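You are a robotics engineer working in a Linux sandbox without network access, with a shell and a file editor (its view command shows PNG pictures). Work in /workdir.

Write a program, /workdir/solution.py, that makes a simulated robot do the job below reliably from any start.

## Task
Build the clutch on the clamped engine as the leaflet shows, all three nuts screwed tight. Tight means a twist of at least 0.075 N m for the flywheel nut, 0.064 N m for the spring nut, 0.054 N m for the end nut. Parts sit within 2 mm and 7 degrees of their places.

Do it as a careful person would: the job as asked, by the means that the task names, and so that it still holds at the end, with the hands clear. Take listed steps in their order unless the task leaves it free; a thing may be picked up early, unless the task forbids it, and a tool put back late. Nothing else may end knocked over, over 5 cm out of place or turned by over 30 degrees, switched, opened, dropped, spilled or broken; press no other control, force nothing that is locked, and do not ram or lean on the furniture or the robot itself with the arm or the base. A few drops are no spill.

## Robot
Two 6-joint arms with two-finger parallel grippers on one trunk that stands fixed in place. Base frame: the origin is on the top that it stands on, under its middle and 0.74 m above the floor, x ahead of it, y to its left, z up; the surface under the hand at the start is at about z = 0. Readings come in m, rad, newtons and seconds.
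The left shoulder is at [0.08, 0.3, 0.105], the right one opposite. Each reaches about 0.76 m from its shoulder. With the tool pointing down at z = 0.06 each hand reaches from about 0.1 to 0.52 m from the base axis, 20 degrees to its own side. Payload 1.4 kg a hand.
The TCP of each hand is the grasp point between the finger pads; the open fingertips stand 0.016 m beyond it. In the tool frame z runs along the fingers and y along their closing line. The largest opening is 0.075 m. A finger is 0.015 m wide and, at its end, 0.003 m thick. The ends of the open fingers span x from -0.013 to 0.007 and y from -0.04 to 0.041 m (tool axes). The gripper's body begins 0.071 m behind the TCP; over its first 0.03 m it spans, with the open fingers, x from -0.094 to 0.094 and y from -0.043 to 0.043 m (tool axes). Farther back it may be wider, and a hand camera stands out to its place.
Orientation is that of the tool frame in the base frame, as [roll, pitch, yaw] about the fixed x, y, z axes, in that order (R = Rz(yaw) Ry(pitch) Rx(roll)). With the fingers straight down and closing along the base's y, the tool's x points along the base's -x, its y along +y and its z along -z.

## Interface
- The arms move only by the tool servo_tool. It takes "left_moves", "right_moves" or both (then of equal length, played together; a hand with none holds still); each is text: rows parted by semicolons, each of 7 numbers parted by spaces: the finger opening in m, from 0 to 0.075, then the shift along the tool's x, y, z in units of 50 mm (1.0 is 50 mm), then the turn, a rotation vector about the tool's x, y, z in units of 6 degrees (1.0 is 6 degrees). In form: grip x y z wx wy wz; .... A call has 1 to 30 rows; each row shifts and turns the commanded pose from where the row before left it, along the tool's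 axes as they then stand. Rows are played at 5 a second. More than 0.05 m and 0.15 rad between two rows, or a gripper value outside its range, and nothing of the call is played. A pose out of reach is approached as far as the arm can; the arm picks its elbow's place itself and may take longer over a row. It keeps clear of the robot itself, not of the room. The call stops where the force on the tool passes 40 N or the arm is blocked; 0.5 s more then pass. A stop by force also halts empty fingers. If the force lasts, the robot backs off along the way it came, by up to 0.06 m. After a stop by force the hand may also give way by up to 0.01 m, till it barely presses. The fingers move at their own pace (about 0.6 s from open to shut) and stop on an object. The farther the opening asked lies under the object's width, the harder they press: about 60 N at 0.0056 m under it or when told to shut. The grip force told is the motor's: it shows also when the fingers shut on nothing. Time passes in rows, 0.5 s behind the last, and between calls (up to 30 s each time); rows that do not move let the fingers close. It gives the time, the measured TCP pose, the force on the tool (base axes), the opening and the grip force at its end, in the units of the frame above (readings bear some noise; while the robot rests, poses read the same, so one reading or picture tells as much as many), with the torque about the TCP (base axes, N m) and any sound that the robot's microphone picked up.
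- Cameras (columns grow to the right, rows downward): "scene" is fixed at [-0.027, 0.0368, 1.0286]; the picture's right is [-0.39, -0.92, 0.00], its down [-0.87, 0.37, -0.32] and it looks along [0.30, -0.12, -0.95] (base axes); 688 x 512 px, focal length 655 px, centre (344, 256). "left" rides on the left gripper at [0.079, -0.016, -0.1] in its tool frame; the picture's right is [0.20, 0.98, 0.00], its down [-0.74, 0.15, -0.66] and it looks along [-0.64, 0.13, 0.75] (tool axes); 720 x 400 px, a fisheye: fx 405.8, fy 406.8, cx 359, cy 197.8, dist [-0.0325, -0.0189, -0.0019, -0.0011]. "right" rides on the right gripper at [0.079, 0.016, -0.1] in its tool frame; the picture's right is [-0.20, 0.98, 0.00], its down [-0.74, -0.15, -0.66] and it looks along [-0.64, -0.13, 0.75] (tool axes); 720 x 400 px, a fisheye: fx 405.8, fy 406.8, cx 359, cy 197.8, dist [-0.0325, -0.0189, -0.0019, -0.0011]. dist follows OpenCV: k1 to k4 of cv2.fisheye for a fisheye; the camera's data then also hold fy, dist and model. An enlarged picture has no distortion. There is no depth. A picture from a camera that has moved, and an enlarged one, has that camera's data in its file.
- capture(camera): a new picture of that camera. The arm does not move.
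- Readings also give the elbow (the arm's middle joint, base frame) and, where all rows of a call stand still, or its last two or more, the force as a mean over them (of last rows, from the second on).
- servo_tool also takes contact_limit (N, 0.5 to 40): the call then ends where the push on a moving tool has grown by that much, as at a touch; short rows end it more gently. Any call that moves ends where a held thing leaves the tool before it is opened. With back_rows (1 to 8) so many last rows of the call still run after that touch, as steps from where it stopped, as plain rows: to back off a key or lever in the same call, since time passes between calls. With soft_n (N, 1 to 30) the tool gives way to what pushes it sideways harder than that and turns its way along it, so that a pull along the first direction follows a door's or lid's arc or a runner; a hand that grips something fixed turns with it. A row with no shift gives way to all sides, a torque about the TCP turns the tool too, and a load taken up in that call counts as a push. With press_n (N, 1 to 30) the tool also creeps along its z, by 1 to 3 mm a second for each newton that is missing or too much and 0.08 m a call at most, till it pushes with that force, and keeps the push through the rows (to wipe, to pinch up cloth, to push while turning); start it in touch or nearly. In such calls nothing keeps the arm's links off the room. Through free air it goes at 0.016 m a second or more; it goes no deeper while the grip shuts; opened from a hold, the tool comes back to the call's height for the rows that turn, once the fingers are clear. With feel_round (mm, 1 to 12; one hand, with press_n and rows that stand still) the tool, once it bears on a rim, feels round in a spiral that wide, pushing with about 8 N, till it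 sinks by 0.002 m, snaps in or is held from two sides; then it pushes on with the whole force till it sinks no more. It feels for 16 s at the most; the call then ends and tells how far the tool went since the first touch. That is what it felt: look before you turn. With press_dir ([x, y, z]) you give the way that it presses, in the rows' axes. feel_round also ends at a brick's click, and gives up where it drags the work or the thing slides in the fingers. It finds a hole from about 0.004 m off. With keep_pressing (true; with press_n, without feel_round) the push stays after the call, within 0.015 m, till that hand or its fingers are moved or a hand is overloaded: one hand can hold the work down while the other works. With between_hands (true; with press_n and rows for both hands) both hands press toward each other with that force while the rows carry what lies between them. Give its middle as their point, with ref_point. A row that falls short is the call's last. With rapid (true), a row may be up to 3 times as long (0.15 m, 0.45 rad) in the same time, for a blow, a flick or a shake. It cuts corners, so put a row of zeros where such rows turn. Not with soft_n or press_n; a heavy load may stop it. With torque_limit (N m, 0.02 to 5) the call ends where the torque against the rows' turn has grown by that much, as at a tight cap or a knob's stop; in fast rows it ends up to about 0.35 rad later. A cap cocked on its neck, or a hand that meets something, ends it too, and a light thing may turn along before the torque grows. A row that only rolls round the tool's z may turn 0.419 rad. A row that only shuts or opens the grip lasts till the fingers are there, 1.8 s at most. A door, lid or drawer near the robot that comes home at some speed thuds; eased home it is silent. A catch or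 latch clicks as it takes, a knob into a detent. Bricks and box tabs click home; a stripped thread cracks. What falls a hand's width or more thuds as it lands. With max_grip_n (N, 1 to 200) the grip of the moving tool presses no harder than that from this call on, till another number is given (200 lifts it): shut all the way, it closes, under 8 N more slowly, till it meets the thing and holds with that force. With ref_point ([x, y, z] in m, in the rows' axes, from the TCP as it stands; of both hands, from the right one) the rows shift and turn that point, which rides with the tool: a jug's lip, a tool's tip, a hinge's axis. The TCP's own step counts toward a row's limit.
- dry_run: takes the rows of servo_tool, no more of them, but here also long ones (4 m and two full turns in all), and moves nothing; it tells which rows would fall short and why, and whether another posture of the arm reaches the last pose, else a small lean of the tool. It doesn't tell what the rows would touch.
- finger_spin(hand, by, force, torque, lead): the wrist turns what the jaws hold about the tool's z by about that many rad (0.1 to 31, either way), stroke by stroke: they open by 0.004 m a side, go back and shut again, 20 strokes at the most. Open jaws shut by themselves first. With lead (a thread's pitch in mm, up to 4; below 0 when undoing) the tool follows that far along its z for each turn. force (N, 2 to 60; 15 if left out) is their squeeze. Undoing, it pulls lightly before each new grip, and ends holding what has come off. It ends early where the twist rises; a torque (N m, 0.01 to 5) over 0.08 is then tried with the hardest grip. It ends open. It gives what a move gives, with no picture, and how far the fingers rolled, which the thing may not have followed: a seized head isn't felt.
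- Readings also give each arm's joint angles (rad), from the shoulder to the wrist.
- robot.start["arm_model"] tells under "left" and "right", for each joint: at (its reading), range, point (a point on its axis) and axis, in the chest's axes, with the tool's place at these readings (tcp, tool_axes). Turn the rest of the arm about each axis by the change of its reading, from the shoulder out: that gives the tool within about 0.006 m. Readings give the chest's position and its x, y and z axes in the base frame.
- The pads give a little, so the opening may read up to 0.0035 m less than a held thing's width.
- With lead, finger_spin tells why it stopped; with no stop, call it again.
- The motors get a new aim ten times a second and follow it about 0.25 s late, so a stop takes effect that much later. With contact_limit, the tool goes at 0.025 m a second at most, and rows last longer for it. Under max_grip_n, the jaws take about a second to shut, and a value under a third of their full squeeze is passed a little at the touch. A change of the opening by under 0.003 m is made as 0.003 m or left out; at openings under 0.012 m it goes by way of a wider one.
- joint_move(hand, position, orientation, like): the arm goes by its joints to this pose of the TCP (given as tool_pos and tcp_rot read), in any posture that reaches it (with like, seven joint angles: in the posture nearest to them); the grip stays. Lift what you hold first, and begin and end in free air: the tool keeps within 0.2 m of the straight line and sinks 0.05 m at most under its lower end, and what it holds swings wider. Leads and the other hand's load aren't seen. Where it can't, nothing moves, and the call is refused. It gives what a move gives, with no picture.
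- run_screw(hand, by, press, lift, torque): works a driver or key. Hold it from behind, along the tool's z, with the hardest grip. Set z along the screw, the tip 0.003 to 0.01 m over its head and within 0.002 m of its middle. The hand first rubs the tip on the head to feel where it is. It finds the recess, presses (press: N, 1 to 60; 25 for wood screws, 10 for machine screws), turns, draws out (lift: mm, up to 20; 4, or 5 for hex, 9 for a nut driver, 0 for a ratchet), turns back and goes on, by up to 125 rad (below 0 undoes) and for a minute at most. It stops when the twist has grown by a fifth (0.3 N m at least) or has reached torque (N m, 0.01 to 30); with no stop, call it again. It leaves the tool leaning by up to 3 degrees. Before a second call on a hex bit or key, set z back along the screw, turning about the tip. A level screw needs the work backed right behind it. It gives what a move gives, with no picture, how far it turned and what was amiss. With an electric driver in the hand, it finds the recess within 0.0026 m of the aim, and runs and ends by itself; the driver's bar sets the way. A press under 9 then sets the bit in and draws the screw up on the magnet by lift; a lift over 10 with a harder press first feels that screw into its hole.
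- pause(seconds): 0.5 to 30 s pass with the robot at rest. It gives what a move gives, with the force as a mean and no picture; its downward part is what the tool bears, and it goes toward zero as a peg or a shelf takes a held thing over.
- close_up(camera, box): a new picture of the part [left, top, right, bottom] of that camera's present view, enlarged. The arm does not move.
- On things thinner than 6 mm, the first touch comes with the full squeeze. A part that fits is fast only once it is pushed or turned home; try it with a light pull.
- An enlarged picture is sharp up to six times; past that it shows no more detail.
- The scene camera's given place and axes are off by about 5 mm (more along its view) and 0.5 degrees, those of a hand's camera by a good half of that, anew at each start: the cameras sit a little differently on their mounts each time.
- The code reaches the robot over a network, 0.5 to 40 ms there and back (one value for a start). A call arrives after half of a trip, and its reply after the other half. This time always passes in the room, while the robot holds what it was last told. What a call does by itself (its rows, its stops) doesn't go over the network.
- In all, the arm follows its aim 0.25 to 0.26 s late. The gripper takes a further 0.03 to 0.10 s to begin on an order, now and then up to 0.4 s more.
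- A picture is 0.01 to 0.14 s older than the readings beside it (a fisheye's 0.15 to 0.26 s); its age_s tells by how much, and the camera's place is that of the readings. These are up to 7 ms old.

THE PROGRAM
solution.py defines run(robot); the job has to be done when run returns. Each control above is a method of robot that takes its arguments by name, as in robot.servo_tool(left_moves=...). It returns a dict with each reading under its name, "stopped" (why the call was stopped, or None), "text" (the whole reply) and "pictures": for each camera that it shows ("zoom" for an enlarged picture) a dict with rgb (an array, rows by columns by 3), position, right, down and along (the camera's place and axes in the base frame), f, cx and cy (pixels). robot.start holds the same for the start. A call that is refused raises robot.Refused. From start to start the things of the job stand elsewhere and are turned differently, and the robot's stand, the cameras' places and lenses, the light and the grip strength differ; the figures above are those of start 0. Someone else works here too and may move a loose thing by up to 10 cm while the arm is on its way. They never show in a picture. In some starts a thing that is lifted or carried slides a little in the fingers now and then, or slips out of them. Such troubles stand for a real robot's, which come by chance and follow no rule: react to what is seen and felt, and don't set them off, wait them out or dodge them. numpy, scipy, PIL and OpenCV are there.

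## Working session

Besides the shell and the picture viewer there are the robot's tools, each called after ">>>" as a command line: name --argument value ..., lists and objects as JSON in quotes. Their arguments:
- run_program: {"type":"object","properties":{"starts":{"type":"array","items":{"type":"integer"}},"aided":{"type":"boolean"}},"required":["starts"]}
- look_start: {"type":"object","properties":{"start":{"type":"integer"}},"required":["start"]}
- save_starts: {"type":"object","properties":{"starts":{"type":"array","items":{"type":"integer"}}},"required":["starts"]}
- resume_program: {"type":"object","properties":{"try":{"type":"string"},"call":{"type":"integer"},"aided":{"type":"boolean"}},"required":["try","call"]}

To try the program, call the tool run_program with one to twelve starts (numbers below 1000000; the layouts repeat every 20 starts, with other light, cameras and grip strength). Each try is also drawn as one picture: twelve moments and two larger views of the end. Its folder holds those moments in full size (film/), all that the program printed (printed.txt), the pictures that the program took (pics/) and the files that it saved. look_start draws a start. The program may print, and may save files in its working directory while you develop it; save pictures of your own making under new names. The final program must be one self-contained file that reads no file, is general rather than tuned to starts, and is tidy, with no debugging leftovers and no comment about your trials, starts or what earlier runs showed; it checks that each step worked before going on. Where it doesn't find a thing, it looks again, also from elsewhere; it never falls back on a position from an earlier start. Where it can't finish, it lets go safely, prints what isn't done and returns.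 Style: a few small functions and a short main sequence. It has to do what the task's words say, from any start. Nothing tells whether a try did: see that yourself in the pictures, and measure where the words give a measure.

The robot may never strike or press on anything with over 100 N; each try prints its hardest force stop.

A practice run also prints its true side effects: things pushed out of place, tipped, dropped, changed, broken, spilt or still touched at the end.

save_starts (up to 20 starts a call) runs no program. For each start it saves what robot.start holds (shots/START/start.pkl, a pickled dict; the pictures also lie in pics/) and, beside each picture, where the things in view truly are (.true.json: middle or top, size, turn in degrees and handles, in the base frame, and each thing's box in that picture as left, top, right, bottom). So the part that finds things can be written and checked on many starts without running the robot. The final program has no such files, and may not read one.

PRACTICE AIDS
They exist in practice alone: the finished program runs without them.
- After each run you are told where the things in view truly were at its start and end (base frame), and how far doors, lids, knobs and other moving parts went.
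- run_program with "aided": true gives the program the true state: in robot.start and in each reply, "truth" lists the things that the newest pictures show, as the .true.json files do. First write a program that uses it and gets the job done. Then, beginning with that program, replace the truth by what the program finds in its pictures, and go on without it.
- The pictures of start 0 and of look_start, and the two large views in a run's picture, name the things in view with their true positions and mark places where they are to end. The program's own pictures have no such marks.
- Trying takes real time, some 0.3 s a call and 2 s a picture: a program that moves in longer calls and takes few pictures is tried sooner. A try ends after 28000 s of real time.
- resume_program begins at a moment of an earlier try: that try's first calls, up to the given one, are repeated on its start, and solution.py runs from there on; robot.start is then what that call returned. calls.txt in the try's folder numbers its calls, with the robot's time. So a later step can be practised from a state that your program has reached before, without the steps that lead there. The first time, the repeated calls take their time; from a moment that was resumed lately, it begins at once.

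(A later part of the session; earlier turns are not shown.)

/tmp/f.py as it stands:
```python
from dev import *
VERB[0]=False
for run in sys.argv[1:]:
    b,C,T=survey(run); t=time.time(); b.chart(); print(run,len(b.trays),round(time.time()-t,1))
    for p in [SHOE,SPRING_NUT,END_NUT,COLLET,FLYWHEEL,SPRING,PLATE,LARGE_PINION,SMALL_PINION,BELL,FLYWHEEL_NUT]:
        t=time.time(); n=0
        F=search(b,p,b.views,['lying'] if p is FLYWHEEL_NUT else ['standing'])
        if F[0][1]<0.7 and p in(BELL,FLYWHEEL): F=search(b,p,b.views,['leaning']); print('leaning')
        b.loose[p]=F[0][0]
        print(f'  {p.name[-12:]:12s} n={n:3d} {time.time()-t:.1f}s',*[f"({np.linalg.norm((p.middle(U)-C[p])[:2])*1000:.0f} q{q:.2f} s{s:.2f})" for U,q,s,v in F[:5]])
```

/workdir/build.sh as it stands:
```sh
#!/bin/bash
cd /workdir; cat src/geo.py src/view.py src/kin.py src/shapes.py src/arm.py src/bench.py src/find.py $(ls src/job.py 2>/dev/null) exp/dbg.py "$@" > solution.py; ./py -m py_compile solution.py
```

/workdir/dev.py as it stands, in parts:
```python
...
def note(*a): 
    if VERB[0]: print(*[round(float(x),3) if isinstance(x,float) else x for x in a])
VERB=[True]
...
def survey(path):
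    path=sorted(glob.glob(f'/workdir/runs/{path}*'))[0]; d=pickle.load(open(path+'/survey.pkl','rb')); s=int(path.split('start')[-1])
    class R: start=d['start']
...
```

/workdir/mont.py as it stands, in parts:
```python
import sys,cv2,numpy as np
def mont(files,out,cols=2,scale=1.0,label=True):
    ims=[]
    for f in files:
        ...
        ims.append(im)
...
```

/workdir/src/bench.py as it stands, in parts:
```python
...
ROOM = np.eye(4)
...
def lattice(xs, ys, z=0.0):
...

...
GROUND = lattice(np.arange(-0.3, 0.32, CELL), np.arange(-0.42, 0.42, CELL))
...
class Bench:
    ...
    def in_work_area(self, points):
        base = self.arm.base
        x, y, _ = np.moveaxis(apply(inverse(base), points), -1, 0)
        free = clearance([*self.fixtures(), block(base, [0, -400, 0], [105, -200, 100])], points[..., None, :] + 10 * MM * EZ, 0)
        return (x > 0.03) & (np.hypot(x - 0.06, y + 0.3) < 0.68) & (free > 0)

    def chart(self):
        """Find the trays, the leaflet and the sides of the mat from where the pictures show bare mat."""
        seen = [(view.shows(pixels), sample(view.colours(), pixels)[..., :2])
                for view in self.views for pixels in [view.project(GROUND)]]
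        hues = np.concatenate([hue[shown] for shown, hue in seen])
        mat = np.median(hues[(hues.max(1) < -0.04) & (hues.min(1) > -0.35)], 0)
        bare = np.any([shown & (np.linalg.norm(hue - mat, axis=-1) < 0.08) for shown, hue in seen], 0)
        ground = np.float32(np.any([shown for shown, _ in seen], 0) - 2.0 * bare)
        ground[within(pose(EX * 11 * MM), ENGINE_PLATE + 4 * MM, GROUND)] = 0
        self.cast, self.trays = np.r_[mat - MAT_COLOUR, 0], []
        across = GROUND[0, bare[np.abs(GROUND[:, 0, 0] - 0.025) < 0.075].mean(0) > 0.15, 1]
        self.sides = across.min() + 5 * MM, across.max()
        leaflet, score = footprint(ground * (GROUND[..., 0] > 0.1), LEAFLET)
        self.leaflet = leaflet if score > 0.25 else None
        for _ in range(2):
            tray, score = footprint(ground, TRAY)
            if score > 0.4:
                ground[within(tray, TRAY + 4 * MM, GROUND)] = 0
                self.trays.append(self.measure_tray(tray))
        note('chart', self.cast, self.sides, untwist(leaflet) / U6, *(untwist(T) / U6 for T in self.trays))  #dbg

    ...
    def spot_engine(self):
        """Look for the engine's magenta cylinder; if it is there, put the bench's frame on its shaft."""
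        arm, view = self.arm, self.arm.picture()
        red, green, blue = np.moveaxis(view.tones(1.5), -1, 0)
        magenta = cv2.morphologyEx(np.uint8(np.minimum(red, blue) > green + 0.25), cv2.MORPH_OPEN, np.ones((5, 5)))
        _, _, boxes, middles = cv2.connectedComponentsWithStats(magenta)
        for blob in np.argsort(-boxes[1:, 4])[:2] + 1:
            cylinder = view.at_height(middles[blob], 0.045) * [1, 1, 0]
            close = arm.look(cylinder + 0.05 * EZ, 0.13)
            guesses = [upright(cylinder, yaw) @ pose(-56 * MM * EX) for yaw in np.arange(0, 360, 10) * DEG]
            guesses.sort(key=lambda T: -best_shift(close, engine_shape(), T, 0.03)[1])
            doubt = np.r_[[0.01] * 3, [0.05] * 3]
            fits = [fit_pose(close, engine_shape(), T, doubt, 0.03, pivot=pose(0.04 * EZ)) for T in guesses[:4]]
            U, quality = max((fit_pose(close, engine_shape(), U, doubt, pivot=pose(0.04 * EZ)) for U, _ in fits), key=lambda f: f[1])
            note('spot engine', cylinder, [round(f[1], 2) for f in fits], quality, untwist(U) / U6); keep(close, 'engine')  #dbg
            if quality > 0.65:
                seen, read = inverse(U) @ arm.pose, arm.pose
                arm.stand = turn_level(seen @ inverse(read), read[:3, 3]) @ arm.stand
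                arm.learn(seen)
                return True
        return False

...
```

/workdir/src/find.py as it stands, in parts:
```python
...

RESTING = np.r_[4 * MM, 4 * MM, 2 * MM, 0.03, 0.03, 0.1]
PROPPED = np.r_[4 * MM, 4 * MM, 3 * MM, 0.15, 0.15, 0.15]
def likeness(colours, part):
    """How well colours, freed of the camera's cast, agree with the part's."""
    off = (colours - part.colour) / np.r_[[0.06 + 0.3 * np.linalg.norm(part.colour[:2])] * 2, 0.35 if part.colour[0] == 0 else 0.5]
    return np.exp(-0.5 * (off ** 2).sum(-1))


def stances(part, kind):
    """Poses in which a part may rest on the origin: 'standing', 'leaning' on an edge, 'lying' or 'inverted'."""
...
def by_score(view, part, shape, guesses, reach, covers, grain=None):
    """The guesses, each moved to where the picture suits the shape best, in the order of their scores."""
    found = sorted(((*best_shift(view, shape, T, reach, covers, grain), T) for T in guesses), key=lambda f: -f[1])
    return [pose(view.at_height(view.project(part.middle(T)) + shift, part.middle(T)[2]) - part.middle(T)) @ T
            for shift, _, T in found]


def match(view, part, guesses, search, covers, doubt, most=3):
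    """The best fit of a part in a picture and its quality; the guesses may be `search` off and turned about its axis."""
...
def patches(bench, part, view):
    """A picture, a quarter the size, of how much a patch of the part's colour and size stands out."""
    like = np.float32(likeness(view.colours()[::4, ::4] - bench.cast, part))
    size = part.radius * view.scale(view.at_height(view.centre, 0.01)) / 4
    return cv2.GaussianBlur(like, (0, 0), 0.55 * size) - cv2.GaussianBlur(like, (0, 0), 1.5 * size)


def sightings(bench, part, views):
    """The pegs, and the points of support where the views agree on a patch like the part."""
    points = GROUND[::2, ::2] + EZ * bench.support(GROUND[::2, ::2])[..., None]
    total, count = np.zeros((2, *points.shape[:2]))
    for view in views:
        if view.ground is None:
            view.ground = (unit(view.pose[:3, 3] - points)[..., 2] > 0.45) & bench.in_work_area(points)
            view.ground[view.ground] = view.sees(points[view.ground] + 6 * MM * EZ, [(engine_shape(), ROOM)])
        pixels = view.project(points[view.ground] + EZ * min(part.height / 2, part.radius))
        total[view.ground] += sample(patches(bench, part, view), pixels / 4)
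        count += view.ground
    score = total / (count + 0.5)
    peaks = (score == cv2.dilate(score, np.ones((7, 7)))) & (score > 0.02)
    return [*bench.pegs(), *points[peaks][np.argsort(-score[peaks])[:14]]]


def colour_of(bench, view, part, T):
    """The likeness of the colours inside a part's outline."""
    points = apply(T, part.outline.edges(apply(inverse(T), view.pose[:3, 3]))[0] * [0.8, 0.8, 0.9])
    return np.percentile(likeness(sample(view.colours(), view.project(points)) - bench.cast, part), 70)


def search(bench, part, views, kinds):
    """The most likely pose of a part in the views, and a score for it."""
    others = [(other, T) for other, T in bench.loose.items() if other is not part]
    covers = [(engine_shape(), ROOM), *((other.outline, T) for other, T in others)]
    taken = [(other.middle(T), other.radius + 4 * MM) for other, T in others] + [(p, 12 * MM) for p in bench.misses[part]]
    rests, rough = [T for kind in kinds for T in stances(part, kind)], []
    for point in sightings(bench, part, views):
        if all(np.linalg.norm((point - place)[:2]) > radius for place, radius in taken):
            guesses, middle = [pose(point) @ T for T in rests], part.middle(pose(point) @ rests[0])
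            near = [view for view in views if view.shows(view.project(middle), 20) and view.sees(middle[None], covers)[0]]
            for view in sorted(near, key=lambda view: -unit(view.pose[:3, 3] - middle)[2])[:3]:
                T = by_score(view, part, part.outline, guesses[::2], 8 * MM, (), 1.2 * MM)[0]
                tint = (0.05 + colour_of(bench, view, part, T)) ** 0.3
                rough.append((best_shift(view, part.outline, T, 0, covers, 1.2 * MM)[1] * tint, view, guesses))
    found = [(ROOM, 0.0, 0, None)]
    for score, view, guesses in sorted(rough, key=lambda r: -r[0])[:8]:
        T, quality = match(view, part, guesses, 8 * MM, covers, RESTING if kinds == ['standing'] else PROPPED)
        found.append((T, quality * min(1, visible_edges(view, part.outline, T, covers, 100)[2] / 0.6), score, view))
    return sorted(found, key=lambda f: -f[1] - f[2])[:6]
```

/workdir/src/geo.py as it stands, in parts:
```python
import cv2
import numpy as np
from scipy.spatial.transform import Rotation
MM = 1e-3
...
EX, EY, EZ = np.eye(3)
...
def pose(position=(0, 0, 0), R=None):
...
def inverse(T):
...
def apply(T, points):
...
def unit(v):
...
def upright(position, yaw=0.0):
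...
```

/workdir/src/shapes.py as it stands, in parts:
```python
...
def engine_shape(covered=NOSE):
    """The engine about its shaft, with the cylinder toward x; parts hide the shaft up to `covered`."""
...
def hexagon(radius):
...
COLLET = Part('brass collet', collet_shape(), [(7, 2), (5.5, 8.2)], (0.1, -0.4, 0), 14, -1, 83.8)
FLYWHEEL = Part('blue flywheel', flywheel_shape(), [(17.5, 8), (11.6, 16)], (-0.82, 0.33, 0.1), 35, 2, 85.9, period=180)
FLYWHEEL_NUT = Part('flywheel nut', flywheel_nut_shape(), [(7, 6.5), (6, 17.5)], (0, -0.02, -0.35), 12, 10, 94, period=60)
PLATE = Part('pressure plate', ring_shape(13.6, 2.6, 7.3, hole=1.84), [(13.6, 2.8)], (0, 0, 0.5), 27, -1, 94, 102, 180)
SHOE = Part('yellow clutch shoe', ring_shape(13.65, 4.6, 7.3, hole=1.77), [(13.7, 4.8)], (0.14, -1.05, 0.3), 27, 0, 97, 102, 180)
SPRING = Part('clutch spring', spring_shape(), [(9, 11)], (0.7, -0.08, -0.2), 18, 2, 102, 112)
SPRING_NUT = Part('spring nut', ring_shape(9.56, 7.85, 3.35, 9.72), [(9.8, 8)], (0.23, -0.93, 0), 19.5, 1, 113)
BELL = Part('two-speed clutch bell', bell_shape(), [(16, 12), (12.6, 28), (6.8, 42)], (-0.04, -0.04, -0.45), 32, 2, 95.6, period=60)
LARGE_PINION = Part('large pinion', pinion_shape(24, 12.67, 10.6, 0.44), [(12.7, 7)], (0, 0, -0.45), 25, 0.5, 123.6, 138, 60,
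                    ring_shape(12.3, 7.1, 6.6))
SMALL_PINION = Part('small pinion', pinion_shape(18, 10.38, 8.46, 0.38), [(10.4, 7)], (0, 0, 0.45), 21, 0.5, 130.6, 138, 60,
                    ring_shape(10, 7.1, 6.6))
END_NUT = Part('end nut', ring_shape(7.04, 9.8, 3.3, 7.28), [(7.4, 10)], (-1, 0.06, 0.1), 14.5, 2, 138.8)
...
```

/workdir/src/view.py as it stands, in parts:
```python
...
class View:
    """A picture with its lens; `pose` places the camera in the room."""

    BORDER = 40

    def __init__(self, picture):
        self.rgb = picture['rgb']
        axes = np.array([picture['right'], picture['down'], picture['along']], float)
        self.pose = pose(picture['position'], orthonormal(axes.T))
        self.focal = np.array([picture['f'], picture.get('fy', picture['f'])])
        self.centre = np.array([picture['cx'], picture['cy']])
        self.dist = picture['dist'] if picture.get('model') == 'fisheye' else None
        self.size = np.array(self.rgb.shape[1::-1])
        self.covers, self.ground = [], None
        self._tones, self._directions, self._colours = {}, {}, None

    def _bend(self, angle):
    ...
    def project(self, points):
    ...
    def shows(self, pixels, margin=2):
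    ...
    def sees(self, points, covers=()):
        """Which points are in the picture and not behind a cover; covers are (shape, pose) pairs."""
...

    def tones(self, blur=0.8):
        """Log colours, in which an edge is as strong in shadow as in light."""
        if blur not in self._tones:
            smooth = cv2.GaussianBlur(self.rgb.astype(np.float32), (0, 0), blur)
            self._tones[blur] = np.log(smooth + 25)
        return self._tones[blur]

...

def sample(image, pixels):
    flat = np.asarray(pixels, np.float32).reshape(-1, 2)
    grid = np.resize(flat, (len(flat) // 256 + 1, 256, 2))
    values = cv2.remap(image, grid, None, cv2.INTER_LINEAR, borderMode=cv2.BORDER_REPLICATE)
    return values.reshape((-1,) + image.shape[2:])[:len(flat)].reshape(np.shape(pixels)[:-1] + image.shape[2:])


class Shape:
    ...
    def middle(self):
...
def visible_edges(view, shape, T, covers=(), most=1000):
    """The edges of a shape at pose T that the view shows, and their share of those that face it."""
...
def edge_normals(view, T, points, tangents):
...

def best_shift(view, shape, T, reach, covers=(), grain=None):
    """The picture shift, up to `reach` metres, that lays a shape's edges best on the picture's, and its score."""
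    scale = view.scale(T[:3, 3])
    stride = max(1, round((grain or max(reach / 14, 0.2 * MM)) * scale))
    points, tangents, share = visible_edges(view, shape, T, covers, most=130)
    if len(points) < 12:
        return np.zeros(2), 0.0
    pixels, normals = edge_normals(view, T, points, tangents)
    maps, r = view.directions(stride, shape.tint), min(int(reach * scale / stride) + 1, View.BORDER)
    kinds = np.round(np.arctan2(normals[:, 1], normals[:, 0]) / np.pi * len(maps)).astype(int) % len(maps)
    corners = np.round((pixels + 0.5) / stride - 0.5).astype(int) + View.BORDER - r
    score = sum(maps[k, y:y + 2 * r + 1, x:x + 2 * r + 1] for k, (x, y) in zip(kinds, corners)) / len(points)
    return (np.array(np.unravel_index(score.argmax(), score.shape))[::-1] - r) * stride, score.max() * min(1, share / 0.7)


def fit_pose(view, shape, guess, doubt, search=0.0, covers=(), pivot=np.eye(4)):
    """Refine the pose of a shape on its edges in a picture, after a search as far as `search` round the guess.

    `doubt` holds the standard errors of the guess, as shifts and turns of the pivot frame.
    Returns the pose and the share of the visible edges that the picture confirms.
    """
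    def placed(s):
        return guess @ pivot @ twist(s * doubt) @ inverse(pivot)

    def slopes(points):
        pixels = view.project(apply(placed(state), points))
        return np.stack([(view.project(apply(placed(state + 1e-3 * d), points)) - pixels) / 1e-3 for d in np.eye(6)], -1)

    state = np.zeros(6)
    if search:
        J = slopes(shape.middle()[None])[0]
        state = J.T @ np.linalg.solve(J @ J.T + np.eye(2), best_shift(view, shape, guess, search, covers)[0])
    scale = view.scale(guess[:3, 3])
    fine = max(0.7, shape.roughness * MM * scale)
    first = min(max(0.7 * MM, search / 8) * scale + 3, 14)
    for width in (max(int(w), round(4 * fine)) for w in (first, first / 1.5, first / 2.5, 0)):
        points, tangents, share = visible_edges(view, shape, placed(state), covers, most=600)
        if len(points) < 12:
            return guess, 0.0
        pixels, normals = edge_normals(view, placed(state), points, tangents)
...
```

```bash
cd /workdir && cat > py <<'E'
#!/bin/bash
cd /workdir; ulimit -v 3000000; OMP_NUM_THREADS=1 OPENBLAS_NUM_THREADS=1 PYTHONPATH=$PYTHONPATH:/workdir:/workdir/exp exec timeout ${TMO:-500} python3 "$@"
E
./py - <<'E'
s=open('src/geo.py').read()
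s=s.replace("import cv2\n","from functools import cached_property, lru_cache\n\nimport cv2\n",1); open('src/geo.py','w').write(s)
s=open('src/view.py').read()
s=s.replace("    BORDER = 40\n\n","").replace("        self._tones, self._directions, self._colours = {}, {}, None\n","")
i=s.index('    def tones(self'); j=s.index('def sample(')
s=s[:i]+'''    @lru_cache(maxsize=6)
    def tones(self):
        """Log colours, in which an edge is as strong in shadow as in light."""
        return np.log(cv2.GaussianBlur(self.rgb.astype(np.float32), (0, 0), 0.8) + 25)

    @cached_property
    def colours(self):
        """At a quarter of the size: the log ratios of red and of blue to green, and the lightness against the median."""
        small = cv2.resize(self.rgb, None, fx=0.25, fy=0.25, interpolation=cv2.INTER_AREA)
        red, green, blue = np.moveaxis(np.log(small.astype(np.float32) + 25), -1, 0)
        light = (red + green + blue) / 3
        return np.dstack([red - green, blue - green, light - np.median(light)])

    def read(self, small, points):
        """The values of a quarter-size picture where the points are seen."""
        return sample(small, (self.project(points) - 1.5) / 4)

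    def directions(self, corner, size, stride, tint):
        """For each of twelve directions, how clearly a shrunk piece of the picture shows an edge that faces that way."""
        move = np.float32(np.c_[np.eye(2), -corner])
        piece = cv2.warpAffine(self.tones(), move, tuple(size * stride), flags=cv2.INTER_NEAREST, borderValue=[np.nan] * 3)
        small = cv2.transform(cv2.GaussianBlur(cv2.resize(piece, tuple(size), interpolation=cv2.INTER_AREA), (5, 5), 0.7), tint.T)
        gx, gy = (np.nan_to_num(cv2.Sobel(small, cv2.CV_32F, *d) / 4) for d in ((1, 0), (0, 1)))
        xx, xy, yy = (gx * gx).sum(2), (gx * gy).sum(2), (gy * gy).sum(2)
        a = (np.arange(12, dtype=np.float32) * np.pi / 12)[:, None, None]
        across = xx * np.cos(a) ** 2 + xy * np.sin(2 * a) + yy * np.sin(a) ** 2
        return np.maximum(across - 3 * (xx + yy - across), 0) / (xx + yy + 0.012)


'''+s[j:]
i=s.index('def best_shift('); j=s.index('def fit_pose(')
s=s[:i]+'''def best_shifts(view, shape, guesses, reach, covers=(), grain=None):
    """For each guess: a score, and the picture shift up to `reach` metres that lays its edges best on the picture's."""
    scale = view.scale(guesses[0][:3, 3])
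    stride = max(1, round((grain or max(reach / 14, 0.2 * MM)) * scale))
    edges = [visible_edges(view, shape, T, covers, most=130) for T in guesses]
    seen = np.concatenate([view.project(apply(T, points)) for T, (points, _, _) in zip(guesses, edges)])
    r, found = min(int(reach * scale / stride) + 1, 40), [(0.0, np.zeros(2))] * len(guesses)
    if len(seen):
        corner = seen.min(0).astype(int) - (r + 4) * stride
        maps = view.directions(corner, (seen.max(0) - corner).astype(int) // stride + r + 6, stride, shape.tint)
    for i, (T, (points, tangents, share)) in enumerate(zip(guesses, edges)):
        if len(points) >= 12:
            pixels, normals = edge_normals(view, T, points, tangents)
            kinds = np.round(np.arctan2(normals[:, 1], normals[:, 0]) / np.pi * len(maps)).astype(int) % len(maps)
            cells = np.round((pixels - corner + 0.5) / stride - 0.5).astype(int) - r
            score = sum(maps[k, y:y + 2 * r + 1, x:x + 2 * r + 1] for k, (x, y) in zip(kinds, cells)) / len(points)
            shift = np.array(np.unravel_index(score.argmax(), score.shape))[::-1] - r
            found[i] = score.max() * min(1, share / 0.7), shift * stride
    return found


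'''+s[j:]
s=s.replace("best_shift(view, shape, guess, search, covers)[0])","best_shifts(view, shape, [guess], search, covers)[0][1])")
open('src/view.py','w').write(s)
s=open('src/bench.py').read()
s=s.replace('''        seen = [(view.shows(pixels), sample(view.colours(), pixels)[..., :2])
                for view in self.views for pixels in [view.project(GROUND)]]
''','''        seen = [(view.shows(view.project(GROUND)), view.read(view.colours, GROUND)[..., :2]) for view in self.views]
''')
s=s.replace("np.moveaxis(view.tones(1.5), -1, 0)","np.moveaxis(view.tones(), -1, 0)")
s=s.replace('''            guesses.sort(key=lambda T: -best_shift(close, engine_shape(), T, 0.03)[1])
''','''            order = np.argsort([-score for score, _ in best_shifts(close, engine_shape(), guesses, 0.03)])
''').replace("fit_pose(close, engine_shape(), T, doubt, 0.03, pivot=pose(0.04 * EZ)) for T in guesses[:4]]","fit_pose(close, engine_shape(), guesses[i], doubt, 0.03, pivot=pose(0.04 * EZ)) for i in order[:4]]")
open('src/bench.py','w').write(s)
s=open('src/find.py').read()
s=s.replace("found = sorted(((*best_shift(view, shape, T, reach, covers, grain), T) for T in guesses), key=lambda f: -f[1])","found = sorted(zip(best_shifts(view, shape, guesses, reach, covers, grain), guesses), key=lambda f: -f[0][0])").replace("for shift, _, T in found]","for (_, shift), T in found]")
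s=s.replace("view.colours()[::4, ::4]","view.colours").replace("sample(view.colours(), view.project(points))","view.read(view.colours, points)")
s=s.replace('''        pixels = view.project(points[view.ground] + EZ * min(part.height / 2, part.radius))
        total[view.ground] += sample(patches(bench, part, view), pixels / 4)
''','''        total[view.ground] += view.read(patches(bench, part, view), points[view.ground] + EZ * min(part.height / 2, part.radius))
''').replace("best_shift(view, part.outline, T, 0, covers, 1.2 * MM)[1] * tint","best_shifts(view, part.outline, [T], 0, covers, 1.2 * MM)[0][0] * tint")
open('src/find.py','w').write(s)
E
echo 'import resource; print("maxrss MB",resource.getrusage(0).ru_maxrss/1000)' >> /tmp/f.py
TMO=200 ./py /tmp/f.py 024_start15 | cut -c1-110
```

```text
024_start15 2 2.9
   clutch shoe n=  0 5.0s (1 q0.98 s0.84) (1 q0.98 s0.81) (3 q0.93 s0.78) (3 q0.93 s0.77) (3 q0.93 s0.77)
  spring nut   n=  0 1.0s (8 q0.89 s0.74) (6 q0.85 s0.78) (7 q0.85 s0.76) (7 q0.84 s0.75) (7 q0.83 s0.74)
  end nut      n=  0 1.1s (8 q0.87 s0.71) (6 q0.87 s0.70) (17 q0.76 s0.67) (3 q0.83 s0.56) (7 q0.84 s0.55)
  brass collet n=  0 1.3s (3 q0.86 s0.50) (2 q0.86 s0.48) (2 q0.87 s0.44) (2 q0.88 s0.38) (13 q0.80 s0.42)
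  lue flywheel n=  0 2.8s (1 q0.88 s0.61) (0 q0.88 s0.45) (6 q0.28 s0.32) (200 q0.36 s0.17) (201 q0.29 s0.22)
  lutch spring n=  0 1.0s (1 q0.91 s0.64) (4 q0.89 s0.58) (2 q0.70 s0.56) (347 q0.00 s0.01) (336 q0.00 s0.01)
  essure plate n=  0 3.2s (1 q0.93 s0.66) (2 q0.90 s0.54) (2 q0.75 s0.44) (287 q0.73 s0.32) (289 q0.54 s0.34)
  large pinion n=  0 2.7s (6 q0.90 s0.73) (3 q0.90 s0.72) (3 q0.93 s0.61) (2 q0.90 s0.62) (8 q0.91 s0.54)
  small pinion n=  0 2.8s (3 q0.99 s0.47) (3 q1.00 s0.38) (6 q0.91 s0.43) (298 q0.42 s0.35) (295 q0.35 s0.33)
   clutch bell n=  0 3.6s (1 q0.85 s0.44) (1 q0.80 s0.38) (1 q0.80 s0.38) (1 q0.45 s0.33) (48 q0.33 s0.13)
  flywheel nut n=  0 8.4s (307 q0.64 s0.34) (301 q0.51 s0.38) (306 q0.60 s0.28) (208 q0.52 s0.29) (315 q0.45 s
maxrss MB 280.556
```

```bash
cd /workdir && cat > /tmp/n.py <<'E'
from dev import *
VERB[0]=False; ims=[]
for run in sys.argv[1:]:
    b,C,T=survey(run); b.chart(); p=FLYWHEEL_NUT; c=C[p]
    S=sightings(b,p,b.views)[12:]; print(run,[round(np.linalg.norm((s-c)[:2])*1000) for s in S])
    for v in b.views:
        if v.sees(c[None],[(engine_shape(),ROOM)])[0]:
            pa=patches(b,p,v); g=c+lattice([-.003,0,.003],[-.003,0,.003]).reshape(-1,3)
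            print('   ',np.median(v.read(v.colours,g),0)-b.cast,v.read(pa,g).max().round(2),unit(v.pose[:3,3]-c)[2].round(2))
            r=int(0.03*v.scale(c)); ims.append(cv2.resize(cv2.getRectSubPix(v.rgb[:,:,::-1].copy(),(2*r,2*r),tuple(map(float,v.project(c)))),(160,160)))
mont(ims,'v/a.png',9)
E
./py /tmp/n.py 024_start15 024_start12 024_start9 024_start16
```

```text
024_start15 [100, 6, 323, 168, 245, 154, 315, 307, 393, 307, 316, 309, 312, 205]
    [ 0.01 -0.01  0.13] 0.32 0.85
    [ 0.01 -0.   -0.52] 0.32 0.95
024_start12 [4, 249, 168, 344, 366, 124, 351, 338, 340, 337, 338, 123, 270, 77]
    [ 0.02 -0.01 -0.18] 0.4 0.84
    [ 0.02 -0.    0.03] 0.26 0.81
    [ 0.01 -0.02 -0.21] 0.39 0.74
    [ 0.01 -0.01 -0.27] 0.45 0.86
    [ 0.01 -0.   -0.37] 0.47 0.72
    [ 0.01 -0.02 -0.43] 0.47 0.82
    [ 0.01 -0.   -0.26] 0.46 0.81
024_start9 [113, 194, 92, 325, 330, 318, 131, 313, 3, 321, 85, 73, 82, 354]
    [0.02 0.   0.  ] 0.23 0.84
    [ 0.    0.02 -0.01] 0.21 0.59
    [ 0.02  0.01 -0.08] 0.26 0.82
    [ 0.02  0.   -0.18] 0.27 0.82
    [-0.    0.02  0.05] 0.27 0.89
024_start16 [0, 322, 455, 399, 403, 445, 250, 412, 223, 420, 283, 329, 315, 239]
    [ 0.01 -0.04 -0.09] 0.39 0.69
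    [ 0.02 -0.05 -0.24] 0.4 0.78
```

View /workdir/v/a.png

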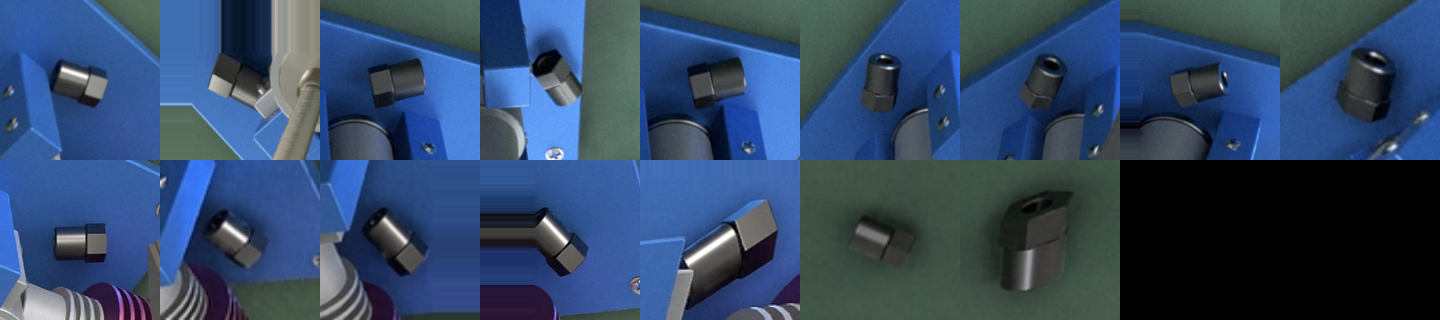

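```bash
cd /workdir && ./py - <<'E'
s=open('src/find.py').read()
s=s.replace('''    points = apply(T, part.outline.edges(apply(inverse(T), view.pose[:3, 3]))[0] * [0.8, 0.8, 0.9])
    return np.percentile(likeness(view.read(view.colours, points) - bench.cast, part), 70)
''','''    points = [[*corner, z * part.height] for r in (0.4, 0.65, 0.85) for corner in hexagon(r * part.radius) for z in (0.3, 0.8)]
    return np.percentile(likeness(view.read(view.colours, apply(T, points)) - bench.cast, part), 75)
''')
open('src/find.py','w').write(s)
s=open('src/shapes.py').read()
s=s.replace("(0, -0.02, -0.35), 12, 10, 94","(0.01, -0.02, -0.25), 12, 10, 94")
open('src/shapes.py','w').write(s)
s=open('src/find.py').read()
s=s.replace("0.35 if part.colour[0] == 0 else 0.5]","0.4]")
open('src/find.py','w').write(s)
s=open('src/bench.py').read()
s=s.replace("(np.hypot(x - 0.06, y + 0.3) < 0.68)","(np.abs(np.hypot(x - 0.06, y + 0.3) - 0.4) < 0.28)")
open('src/bench.py','w').write(s)
E
sed -i 's/ n={n:3d}//; s/F\[:5\]/F[:4]/' /tmp/f.py
TMO=400 ./py /tmp/f.py 024_start15 024_start8 024_start3 024_start12 > /tmp/o1 & TMO=400 ./py /tmp/f.py 024_start16 024_start19 024_start9 > /tmp/o2; wait; cat /tmp/o1 /tmp/o2 | grep -v "shoe\|spring nut\|end nut\|pinion" | cut -c1-100
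```

```text
024_start15 2 2.6
  brass collet 1.3s (3 q0.86 s0.50) (2 q0.86 s0.48) (2 q0.87 s0.45) (2 q0.88 s0.38)
  lue flywheel 2.8s (1 q0.88 s0.61) (0 q0.88 s0.45) (6 q0.28 s0.31) (200 q0.36 s0.17)
  lutch spring 1.0s (1 q0.91 s0.63) (4 q0.89 s0.57) (2 q0.70 s0.55) (347 q0.00 s0.01)
  essure plate 3.0s (1 q0.93 s0.68) (2 q0.90 s0.54) (2 q0.75 s0.44) (287 q0.73 s0.39)
   clutch bell 3.7s (1 q0.85 s0.47) (1 q0.80 s0.39) (1 q0.80 s0.38) (1 q0.45 s0.34)
  flywheel nut 9.0s (304 q0.57 s0.36) (329 q0.54 s0.31) (208 q0.52 s0.31) (319 q0.44 s0.30)
024_start8 2 2.8
  brass collet 1.4s (4 q0.80 s0.53) (6 q0.81 s0.51) (11 q0.76 s0.46) (6 q0.73 s0.48)
  lue flywheel 2.9s (2 q0.93 s0.58) (2 q0.88 s0.60) (3 q0.95 s0.27) (259 q0.59 s0.18)
  lutch spring 0.9s (2 q0.77 s0.46) (387 q0.42 s0.09) (382 q0.32 s0.06) (1 q0.25 s0.09)
  essure plate 3.1s (3 q0.94 s0.67) (6 q0.92 s0.63) (6 q0.90 s0.55) (336 q0.76 s0.36)
leaning
   clutch bell 12.6s (3 q0.87 s0.42) (3 q0.86 s0.41) (1 q0.60 s0.38) (257 q0.51 s0.23)
  flywheel nut 8.3s (5 q0.88 s0.34) (5 q0.87 s0.34) (289 q0.63 s0.37) (3 q0.71 s0.29)
024_start3 2 2.8
  brass collet 1.3s (2 q0.86 s0.52) (3 q0.86 s0.50) (8 q0.84 s0.45) (5 q0.83 s0.46)
  lue flywheel 2.7s (2 q0.96 s0.54) (2 q0.93 s0.56) (5 q0.91 s0.40) (152 q0.39 s0.17)
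  lutch spring 0.9s (3 q0.97 s0.73) (2 q0.99 s0.68) (2 q0.95 s0.70) (699 q0.28 s0.05)
  essure plate 2.7s (2 q0.94 s0.71) (1 q0.97 s0.49) (5 q0.85 s0.43) (357 q0.51 s0.37)
   clutch bell 3.5s (1 q0.91 s0.48) (2 q0.90 s0.47) (2 q0.89 s0.47) (172 q0.44 s0.17)
  flywheel nut 7.4s (2 q0.90 s0.39) (3 q0.91 s0.37) (483 q0.63 s0.30) (336 q0.52 s0.31)
024_start12 2 2.6
  brass collet 1.3s (5 q0.94 s0.70) (4 q0.88 s0.56) (4 q0.87 s0.55) (4 q0.81 s0.49)
  lue flywheel 2.7s (3 q0.92 s0.65) (1 q0.96 s0.61) (2 q0.87 s0.66) (172 q0.51 s0.20)
  lutch spring 1.0s (3 q0.92 s0.69) (3 q0.94 s0.66) (2 q0.95 s0.64) (243 q0.22 s0.11)
  essure plate 3.1s (2 q0.95 s0.59) (3 q0.90 s0.55) (3 q0.89 s0.51) (260 q0.68 s0.39)
   clutch bell 3.9s (4 q0.92 s0.45) (2 q0.87 s0.46) (89 q0.43 s0.15) (117 q0.40 s0.17)
  flywheel nut 8.7s (4 q0.93 s0.47) (1 q0.90 s0.45) (4 q0.91 s0.43) (372 q0.63 s0.28)
maxrss MB 303.272
024_start16 2 2.7
  brass collet 1.3s (2 q0.90 s0.58) (8 q0.82 s0.49) (6 q0.83 s0.48) (3 q0.85 s0.46)
  lue flywheel 2.8s (4 q0.98 s0.56) (2 q0.97 s0.54) (5 q0.93 s0.52) (245 q0.52 s0.18)
  lutch spring 1.0s (2 q0.98 s0.70) (2 q0.94 s0.55) (198 q0.22 s0.11) (326 q0.00 s0.02)
  essure plate 3.0s (5 q0.99 s0.78) (5 q0.93 s0.82) (3 q0.95 s0.77) (381 q0.75 s0.32)
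leaning
   clutch bell 12.6s (2 q0.90 s0.28) (295 q0.47 s0.21) (339 q0.45 s0.18) (234 q0.46 s0.16)
  flywheel nut 8.6s (1 q0.81 s0.40) (436 q0.52 s0.28) (416 q0.47 s0.31) (410 q0.47 s0.30)
024_start19 2 2.8
  brass collet 1.4s (3 q0.90 s0.62) (2 q0.90 s0.61) (1 q0.92 s0.40) (2 q0.86 s0.45)
  lue flywheel 2.9s (2 q0.92 s0.58) (2 q0.89 s0.32) (2 q0.89 s0.32) (188 q0.47 s0.17)
  lutch spring 1.1s (1 q0.92 s0.64) (4 q0.83 s0.60) (8 q0.30 s0.22) (440 q0.00 s0.01)
  essure plate 3.1s (3 q0.93 s0.73) (1 q0.95 s0.67) (2 q0.95 s0.46) (103 q0.51 s0.41)
   clutch bell 3.8s (4 q0.86 s0.27) (5 q0.60 s0.29) (9 q0.40 s0.24) (140 q0.33 s0.16)
  flywheel nut 8.0s (2 q0.91 s0.36) (2 q0.85 s0.35) (3 q0.86 s0.29) (126 q0.56 s0.28)
024_start9 2 2.7
  brass collet 1.3s (1 q0.87 s0.51) (2 q0.90 s0.44) (2 q0.89 s0.41) (6 q0.83 s0.46)
  lue flywheel 2.6s (3 q0.99 s0.64) (4 q0.99 s0.63) (3 q0.93 s0.64) (1 q0.95 s0.51)
  lutch spring 0.9s (3 q0.92 s0.69) (2 q0.87 s0.64) (2 q0.51 s0.36) (86 q0.27 s0.10)
  essure plate 2.7s (3 q0.99 s0.67) (3 q0.94 s0.58) (2 q0.87 s0.43) (299 q0.71 s0.38)
   clutch bell 3.5s (3 q0.83 s0.51) (3 q0.90 s0.44) (4 q0.79 s0.53) (277 q0.50 s0.16)
  flywheel nut 7.8s (1 q0.90 s0.35) (3 q0.78 s0.36) (141 q0.47 s0.39) (228 q0.52 s0.30)
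maxrss MB 298.66
```

```bash
cd /workdir && cat > /tmp/n.py <<'E'
from dev import *
VERB[0]=False; ims=[]
for run,p,kind in (('024_start15',FLYWHEEL_NUT,'lying'),('024_start16',BELL,'standing')):
    b,C,T=survey(run); b.chart(); c=C[p]; cov=[(engine_shape(),ROOM)]
    S=sightings(b,p,b.views)[12:]; pt=min(S,key=lambda s:np.linalg.norm((s-c)[:2])); print(run,(pt-c)*1000); G=[pose(pt)@U for U in stances(p,kind)]; m=p.middle(G[0])
    for v in b.views:
        if v.shows(v.project(m)):
            U=by_score(v,p,p.outline,G[::2],8*MM,(),1.2*MM)[0]
            print('  ',v.project(m).round(),v.sees(m[None],cov),unit(v.pose[:3,3]-m)[2].round(2),(p.middle(U)-c)*1000,round(colour_of(b,v,p,U),2),round(best_shifts(v,p.outline,[U],0,cov,1.2*MM)[0][0],2),round(match(v,p,G,8*MM,cov,PROPPED)[1],2))
E
./py /tmp/n.py
```

```text
024_start15 [-2.5 -1.  -7. ]
   [462. 253.] [False] 0.77 [-1.12 -5.62 -0.17] 0.0 0.0 0.99
   [394. 385.] [False] 0.76 [-10.32   6.49  -0.17] 0.77 0.0 0.0
   [459. 192.] [False] 0.66 [ 0.45 -5.42 -0.17] 0.0 0.0 0.98
   [412. 255.] [ True] 0.86 [-10.16  -5.5   -0.17] 0.03 0.2 0.87
   [94. 54.] [ True] 0.95 [-12.44  -2.02  -0.17] 0.28 0.15 0.8
   [306. 686.] [False] 0.67 [-2.5  -1.   -0.17] 0.54 0.0 0.0
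   [198. 529.] [False] 0.77 [ 3.79  3.56 -0.17] 0.46 0.3 0.0
   [ 83. 229.] [False] 0.84 [-2.64 -6.39 -0.17] 0.0 0.31 0.39
024_start16 [ -8.5 -11.  -21. ]
   [466.  75.] [ True] 0.74 [-9.9  -6.33 -0.  ] 0.4 0.1 0.22
   [396. 331.] [ True] 0.84 [ 2.75 -9.83 -0.  ] 0.54 0.26 0.22
   [279. 453.] [False] 0.83 [-3.03 -3.87 -0.  ] 0.76 0.39 0.3
```

```bash
cd /workdir && ./py - <<'E'
s=open('src/find.py').read()
i=s.index('def search(')
s=s[:i]+'''def search(bench, part, views, kinds):
    """The pose of a part that the views show convincingly in one of these kinds of stance, or None."""
    others = [(other, T) for other, T in bench.loose.items() if other is not part]
    covers = [(engine_shape(), ROOM), *((other.outline, T) for other, T in others)]
    taken = [(other.middle(T), other.radius + 4 * MM) for other, T in others] + [(p, 12 * MM) for p in bench.misses[part]]
    rests, reach, rough = [T for kind in kinds for T in stances(part, kind)], max(part.radius, 7 * MM), []
    for weight, point in sightings(bench, part, views):
        if all(np.linalg.norm((point - place)[:2]) > radius for place, radius in taken):
            guesses, middle = [pose(point) @ T for T in rests], part.middle(pose(point) @ rests[0])
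            near = [view for view in views if view.shows(view.project(middle), 20) and view.sees(middle[None], covers)[0]]
            for view in sorted(near, key=lambda view: -unit(view.pose[:3, 3] - middle)[2])[:3]:
                T = by_score(view, part, part.outline, guesses[::2], reach, (), 1.2 * MM)[0]
                tint = (0.1 + weight + colour_of(bench, view, part, T)) ** 0.3
                rough.append((best_shifts(view, part.outline, [T], 0, covers, 1.2 * MM)[0][0] * tint + weight, view, guesses))
    best = 0.72, None
    for score, view, guesses in sorted(rough, key=lambda r: -r[0])[:14]:
        T, quality = match(view, part, guesses, reach, covers, RESTING if kinds == ['standing'] else PROPPED)
        quality *= min(1, visible_edges(view, part.outline, T, covers, 100)[2] / 0.6, colour_of(bench, view, part, T) / 0.3)
        note('   search', part.name, round(score, 2), round(quality, 2), part.middle(T) / MM)  #dbg
        if quality > best[0] and all(np.linalg.norm((part.middle(T) - place)[:2]) > radius for place, radius in taken):
            best = quality, T
        if best[0] > 0.8:
            break
    return best[1]
'''
s=s.replace('''    return [*bench.pegs(), *points[peaks][np.argsort(-score[peaks])[:14]]]
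''','''    found = sorted(zip(score[peaks], points[peaks]), key=lambda peak: -peak[0])[:14]
    pegs = [(max([0] + [weight for weight, point in found if np.linalg.norm(point - peg) < 0.02]), peg) for peg in bench.pegs()]
    return pegs + [(weight, point) for weight, point in found if all(np.linalg.norm((point - peg)[:2]) > 11 * MM for _, peg in pegs)]
''').replace("The pegs, and the points of support where the views agree on a patch like the part.","The pegs and the points of support where the views agree on a patch like the part, each after a weight.")
open('src/find.py','w').write(s)
E
cat > /tmp/f.py <<'E'
from dev import *
VERB[0]=False
for run in sys.argv[1:]:
    b,C,T=survey(run); t=time.time(); b.chart(); out=[]
    for p in [SHOE,SPRING_NUT,END_NUT,COLLET,FLYWHEEL,SPRING,PLATE,LARGE_PINION,SMALL_PINION,BELL,FLYWHEEL_NUT]:
        U=search(b,p,b.views,['lying'] if p is FLYWHEEL_NUT else ['standing']); k=''
        if U is None: U=search(b,p,b.views,['leaning']); k='L'
        if U is not None: b.loose[p]=U
        out.append(p.name[-5:]+k+':'+('--' if U is None else f'{np.linalg.norm((p.middle(U)-C[p])[:2])*1000:.0f}/{(p.middle(U)-C[p])[2]*1000:.0f}'))
    print(run,*out,round(time.time()-t))
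E
TMO=400 ./py /tmp/f.py 024_start15 024_start8 024_start3 024_start12 > /tmp/o1 & TMO=400 ./py /tmp/f.py 024_start16 024_start19 024_start9 > /tmp/o2; wait; cat /tmp/o1 /tmp/o2
```

```text
024_start15  shoe:1/-1 g nut:6/-8 d nut:6/-8 ollet:2/-2 wheel:1/1 pring:1/1 plate:1/-2 inion:3/-0 inionL:235/-5  bell:1/0 l nut:1/-0 36
024_start8  shoe:4/-1 g nut:6/-5 d nut:7/-5 ollet:7/-5 wheel:2/1 pring:2/-1 plate:3/0 inion:11/-9 inion:3/-2  bellL:2/-1 l nut:5/-3 27
024_start3  shoe:3/-0 g nut:7/-5 d nut:4/-5 ollet:2/-0 wheel:2/1 pring:3/0 plate:2/-1 inion:5/-3 inion:2/-3  bell:1/1 l nut:2/-3 17
024_start12  shoe:3/-0 g nut:6/-3 d nut:5/-3 ollet:5/-3 wheel:3/-0 pring:3/2 plate:4/-4 inion:4/-0 inion:5/-2  bell:2/1 l nut:4/-4 19
024_start16  shoe:1/-0 g nut:8/-7 d nut:7/-5 ollet:2/-1 wheel:4/1 pring:2/-1 plate:5/-1 inion:3/-1 inion:4/-2  bell:2/1 l nut:1/-3 17
024_start19  shoe:2/-0 g nut:11/-8 d nut:1/-1 ollet:2/-4 wheel:2/-1 pring:1/2 plate:3/-0 inion:3/-2 inion:5/-2  bell:4/-3 l nut:2/-2 18
024_start9  shoe:2/-1 g nut:8/-6 d nut:1/-3 ollet:1/-1 wheel:3/-1 pring:3/1 plate:3/-2 inion:3/-2 inion:2/-2  bell:3/-1 l nut:1/0 19
```

```bash
cd /workdir && cat > /tmp/n.py <<'E'
from dev import *
VERB[0]=False
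b,C,T=survey('024_start15'); b.chart(); p=SMALL_PINION
for o in [SHOE,SPRING_NUT,END_NUT,COLLET,FLYWHEEL,SPRING,PLATE,LARGE_PINION]: b.loose[o]=upright(C[o]-EZ*o.height/2)
VERB[0]=True; print(C[p]*1000); search(b,p,b.views,['standing'])
for v in b.views:
    U=upright(C[p]-EZ*p.height/2)
    if v.sees(C[p][None],[(engine_shape(),ROOM)])[0]: U=by_score(v,p,p.outline,[U],7*MM,())[0]; print(colour_of(b,v,p,U),np.percentile(v.read(v.colours,p.middle(U)+lattice(*[np.arange(-.008,.009,.002)]*2,0.003).reshape(-1,3))-b.cast,[25,50,75],axis=0).T.ravel())
E
./py /tmp/n.py
```

```text
[ 21.5 143.   21. ]
   search small pinion 0.62 0.14 [101.52 -83.38  12.45]
   search small pinion 0.61 0.48 [-78.85 111.44  13.6 ]
   search small pinion 0.59 0.22 [ 99.59 -73.19  12.59]
   search small pinion 0.58 0.24 [ 98.58 -72.24  12.56]
   search small pinion 0.57 0.22 [-39.65 -90.18  12.63]
   search small pinion 0.56 0.16 [ -30.62 -177.56   12.57]
   search small pinion 0.55 0.13 [-34.27 -88.31  12.46]
   search small pinion 0.53 0.15 [ 40.01 117.81  12.75]
   search small pinion 0.51 0.23 [ -27.31 -182.3    12.54]
   search small pinion 0.5 0.23 [-90.97  97.47  12.74]
   search small pinion 0.5 0.13 [ 40.43 126.97  12.69]
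   search small pinion 0.49 0.04 [-25.89 -90.63  12.36]
   search small pinion 0.49 0.17 [ 35.02 115.7   11.68]
   search small pinion 0.49 0.13 [  99.89 -153.54   12.62]
0.8752142738336447 [ 0.01  0.01  0.02 -0.03 -0.01 -0.    0.26  0.58  0.7 ]
0.9258920213028549 [-0.    0.    0.01 -0.02 -0.   -0.    0.28  0.55  0.69]
0.8176866237025229 [ 0.01  0.01  0.02 -0.03 -0.02 -0.01  0.01  0.32  0.62]
0.9477529263877491 [ 0.01  0.01  0.02 -0.    0.    0.01  0.28  0.52  0.66]
0.9205764495546405 [ 0.01  0.01  0.02 -0.01  0.    0.01  0.42  0.57  0.66]
0.9663411052091155 [-0.    0.    0.01 -0.    0.    0.01  0.21  0.5   0.64]
```

```bash
cd /workdir && ./py - <<'E'
s=open('src/find.py').read()
s=s.replace('''    pegs = [(max([0] + [weight for weight, point in found if np.linalg.norm(point - peg) < 0.02]), peg) for peg in bench.pegs()]
    return pegs + [(weight, point) for weight, point in found if all(np.linalg.norm((point - peg)[:2]) > 11 * MM for _, peg in pegs)]
''','''    return [(weight, point) for weight, point in found if all(np.linalg.norm((point - peg)[:2]) > 11 * MM for peg in bench.pegs())]
''').replace("The pegs and the points of support where the views agree on a patch like the part, each after a weight.","The points of support where the views agree on a patch like the part, each after a weight.")
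s=s.replace("    for weight, point in sightings(bench, part, views):","    for weight, point in sightings(bench, part, views) + [(0, peg) for peg in bench.pegs() if kinds == ['standing']]:")
s=s.replace('''                tint = (0.1 + weight + colour_of(bench, view, part, T)) ** 0.3
                rough.append((best_shifts(view, part.outline, [T], 0, covers, 1.2 * MM)[0][0] * tint + weight, view, guesses))
''','''                score, colour = best_shifts(view, part.outline, [T], 0, covers, 1.2 * MM)[0][0], colour_of(bench, view, part, T)
                rough.append((score * (0.1 + weight + colour) ** 0.3 + (weight or 0.4 * colour), view, guesses))
''')
s=s.replace("RESTING = np.r_[4 * MM, 4 * MM, 2 * MM, 0.03, 0.03, 0.1]","RESTING = np.r_[4 * MM, 4 * MM, 0.7 * MM, 0.02, 0.02, 0.1]")
open('src/find.py','w').write(s)
E
TMO=400 ./py /tmp/f.py 024_start15 024_start8 024_start3 024_start12 > /tmp/o1 & TMO=400 ./py /tmp/f.py 024_start16 024_start19 024_start9 > /tmp/o2; wait; cat /tmp/o1 /tmp/o2
```

```text
024_start15  shoe:1/-1 g nut:4/-3 d nut:1/-1 ollet:1/-0 wheel:1/1 pring:1/1 plate:1/-1 inion:3/-0 inion:1/-1  bell:1/0 l nut:1/-0 30
024_start8  shoe:4/-1 g nut:1/-2 d nut:4/-1 ollet:2/-1 wheel:2/1 pring:1/0 plate:3/-0 inion:2/-1 inion:2/-1  bellL:2/-1 l nut:5/-3 28
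024_start3  shoe:3/-0 g nut:7/-2 d nut:4/-1 ollet:2/-0 wheel:2/1 pring:3/0 plate:2/-1 inion:4/-1 inion:2/-1  bell:1/1 l nut:2/-3 19
024_start12  shoe:3/-1 g nut:5/-2 d nut:4/-1 ollet:4/-1 wheel:3/0 pring:4/1 plate:1/-2 inion:4/-1 inion:4/-1  bell:2/1 l nut:4/-4 20
024_start16  shoe:1/-0 g nut:3/-2 d nut:5/-1 ollet:2/-0 wheel:5/-2 pring:2/-0 plate:5/-1 inion:2/-1 inion:4/-1  bell:3/1 l nut:1/-3 18
024_start19  shoe:2/-0 g nut:4/-2 d nut:1/-1 ollet:2/-2 wheel:2/-0 pring:1/1 plate:3/-0 inion:3/-1 inion:4/-1  bellL:0/-1 l nut:2/-2 26
024_start9  shoe:2/-1 g nut:3/-1 d nut:1/-1 ollet:2/-1 wheel:3/-1 pring:3/1 plate:3/-2 inion:2/-1 inion:2/-1  bell:3/-1 l nut:1/0 21
```

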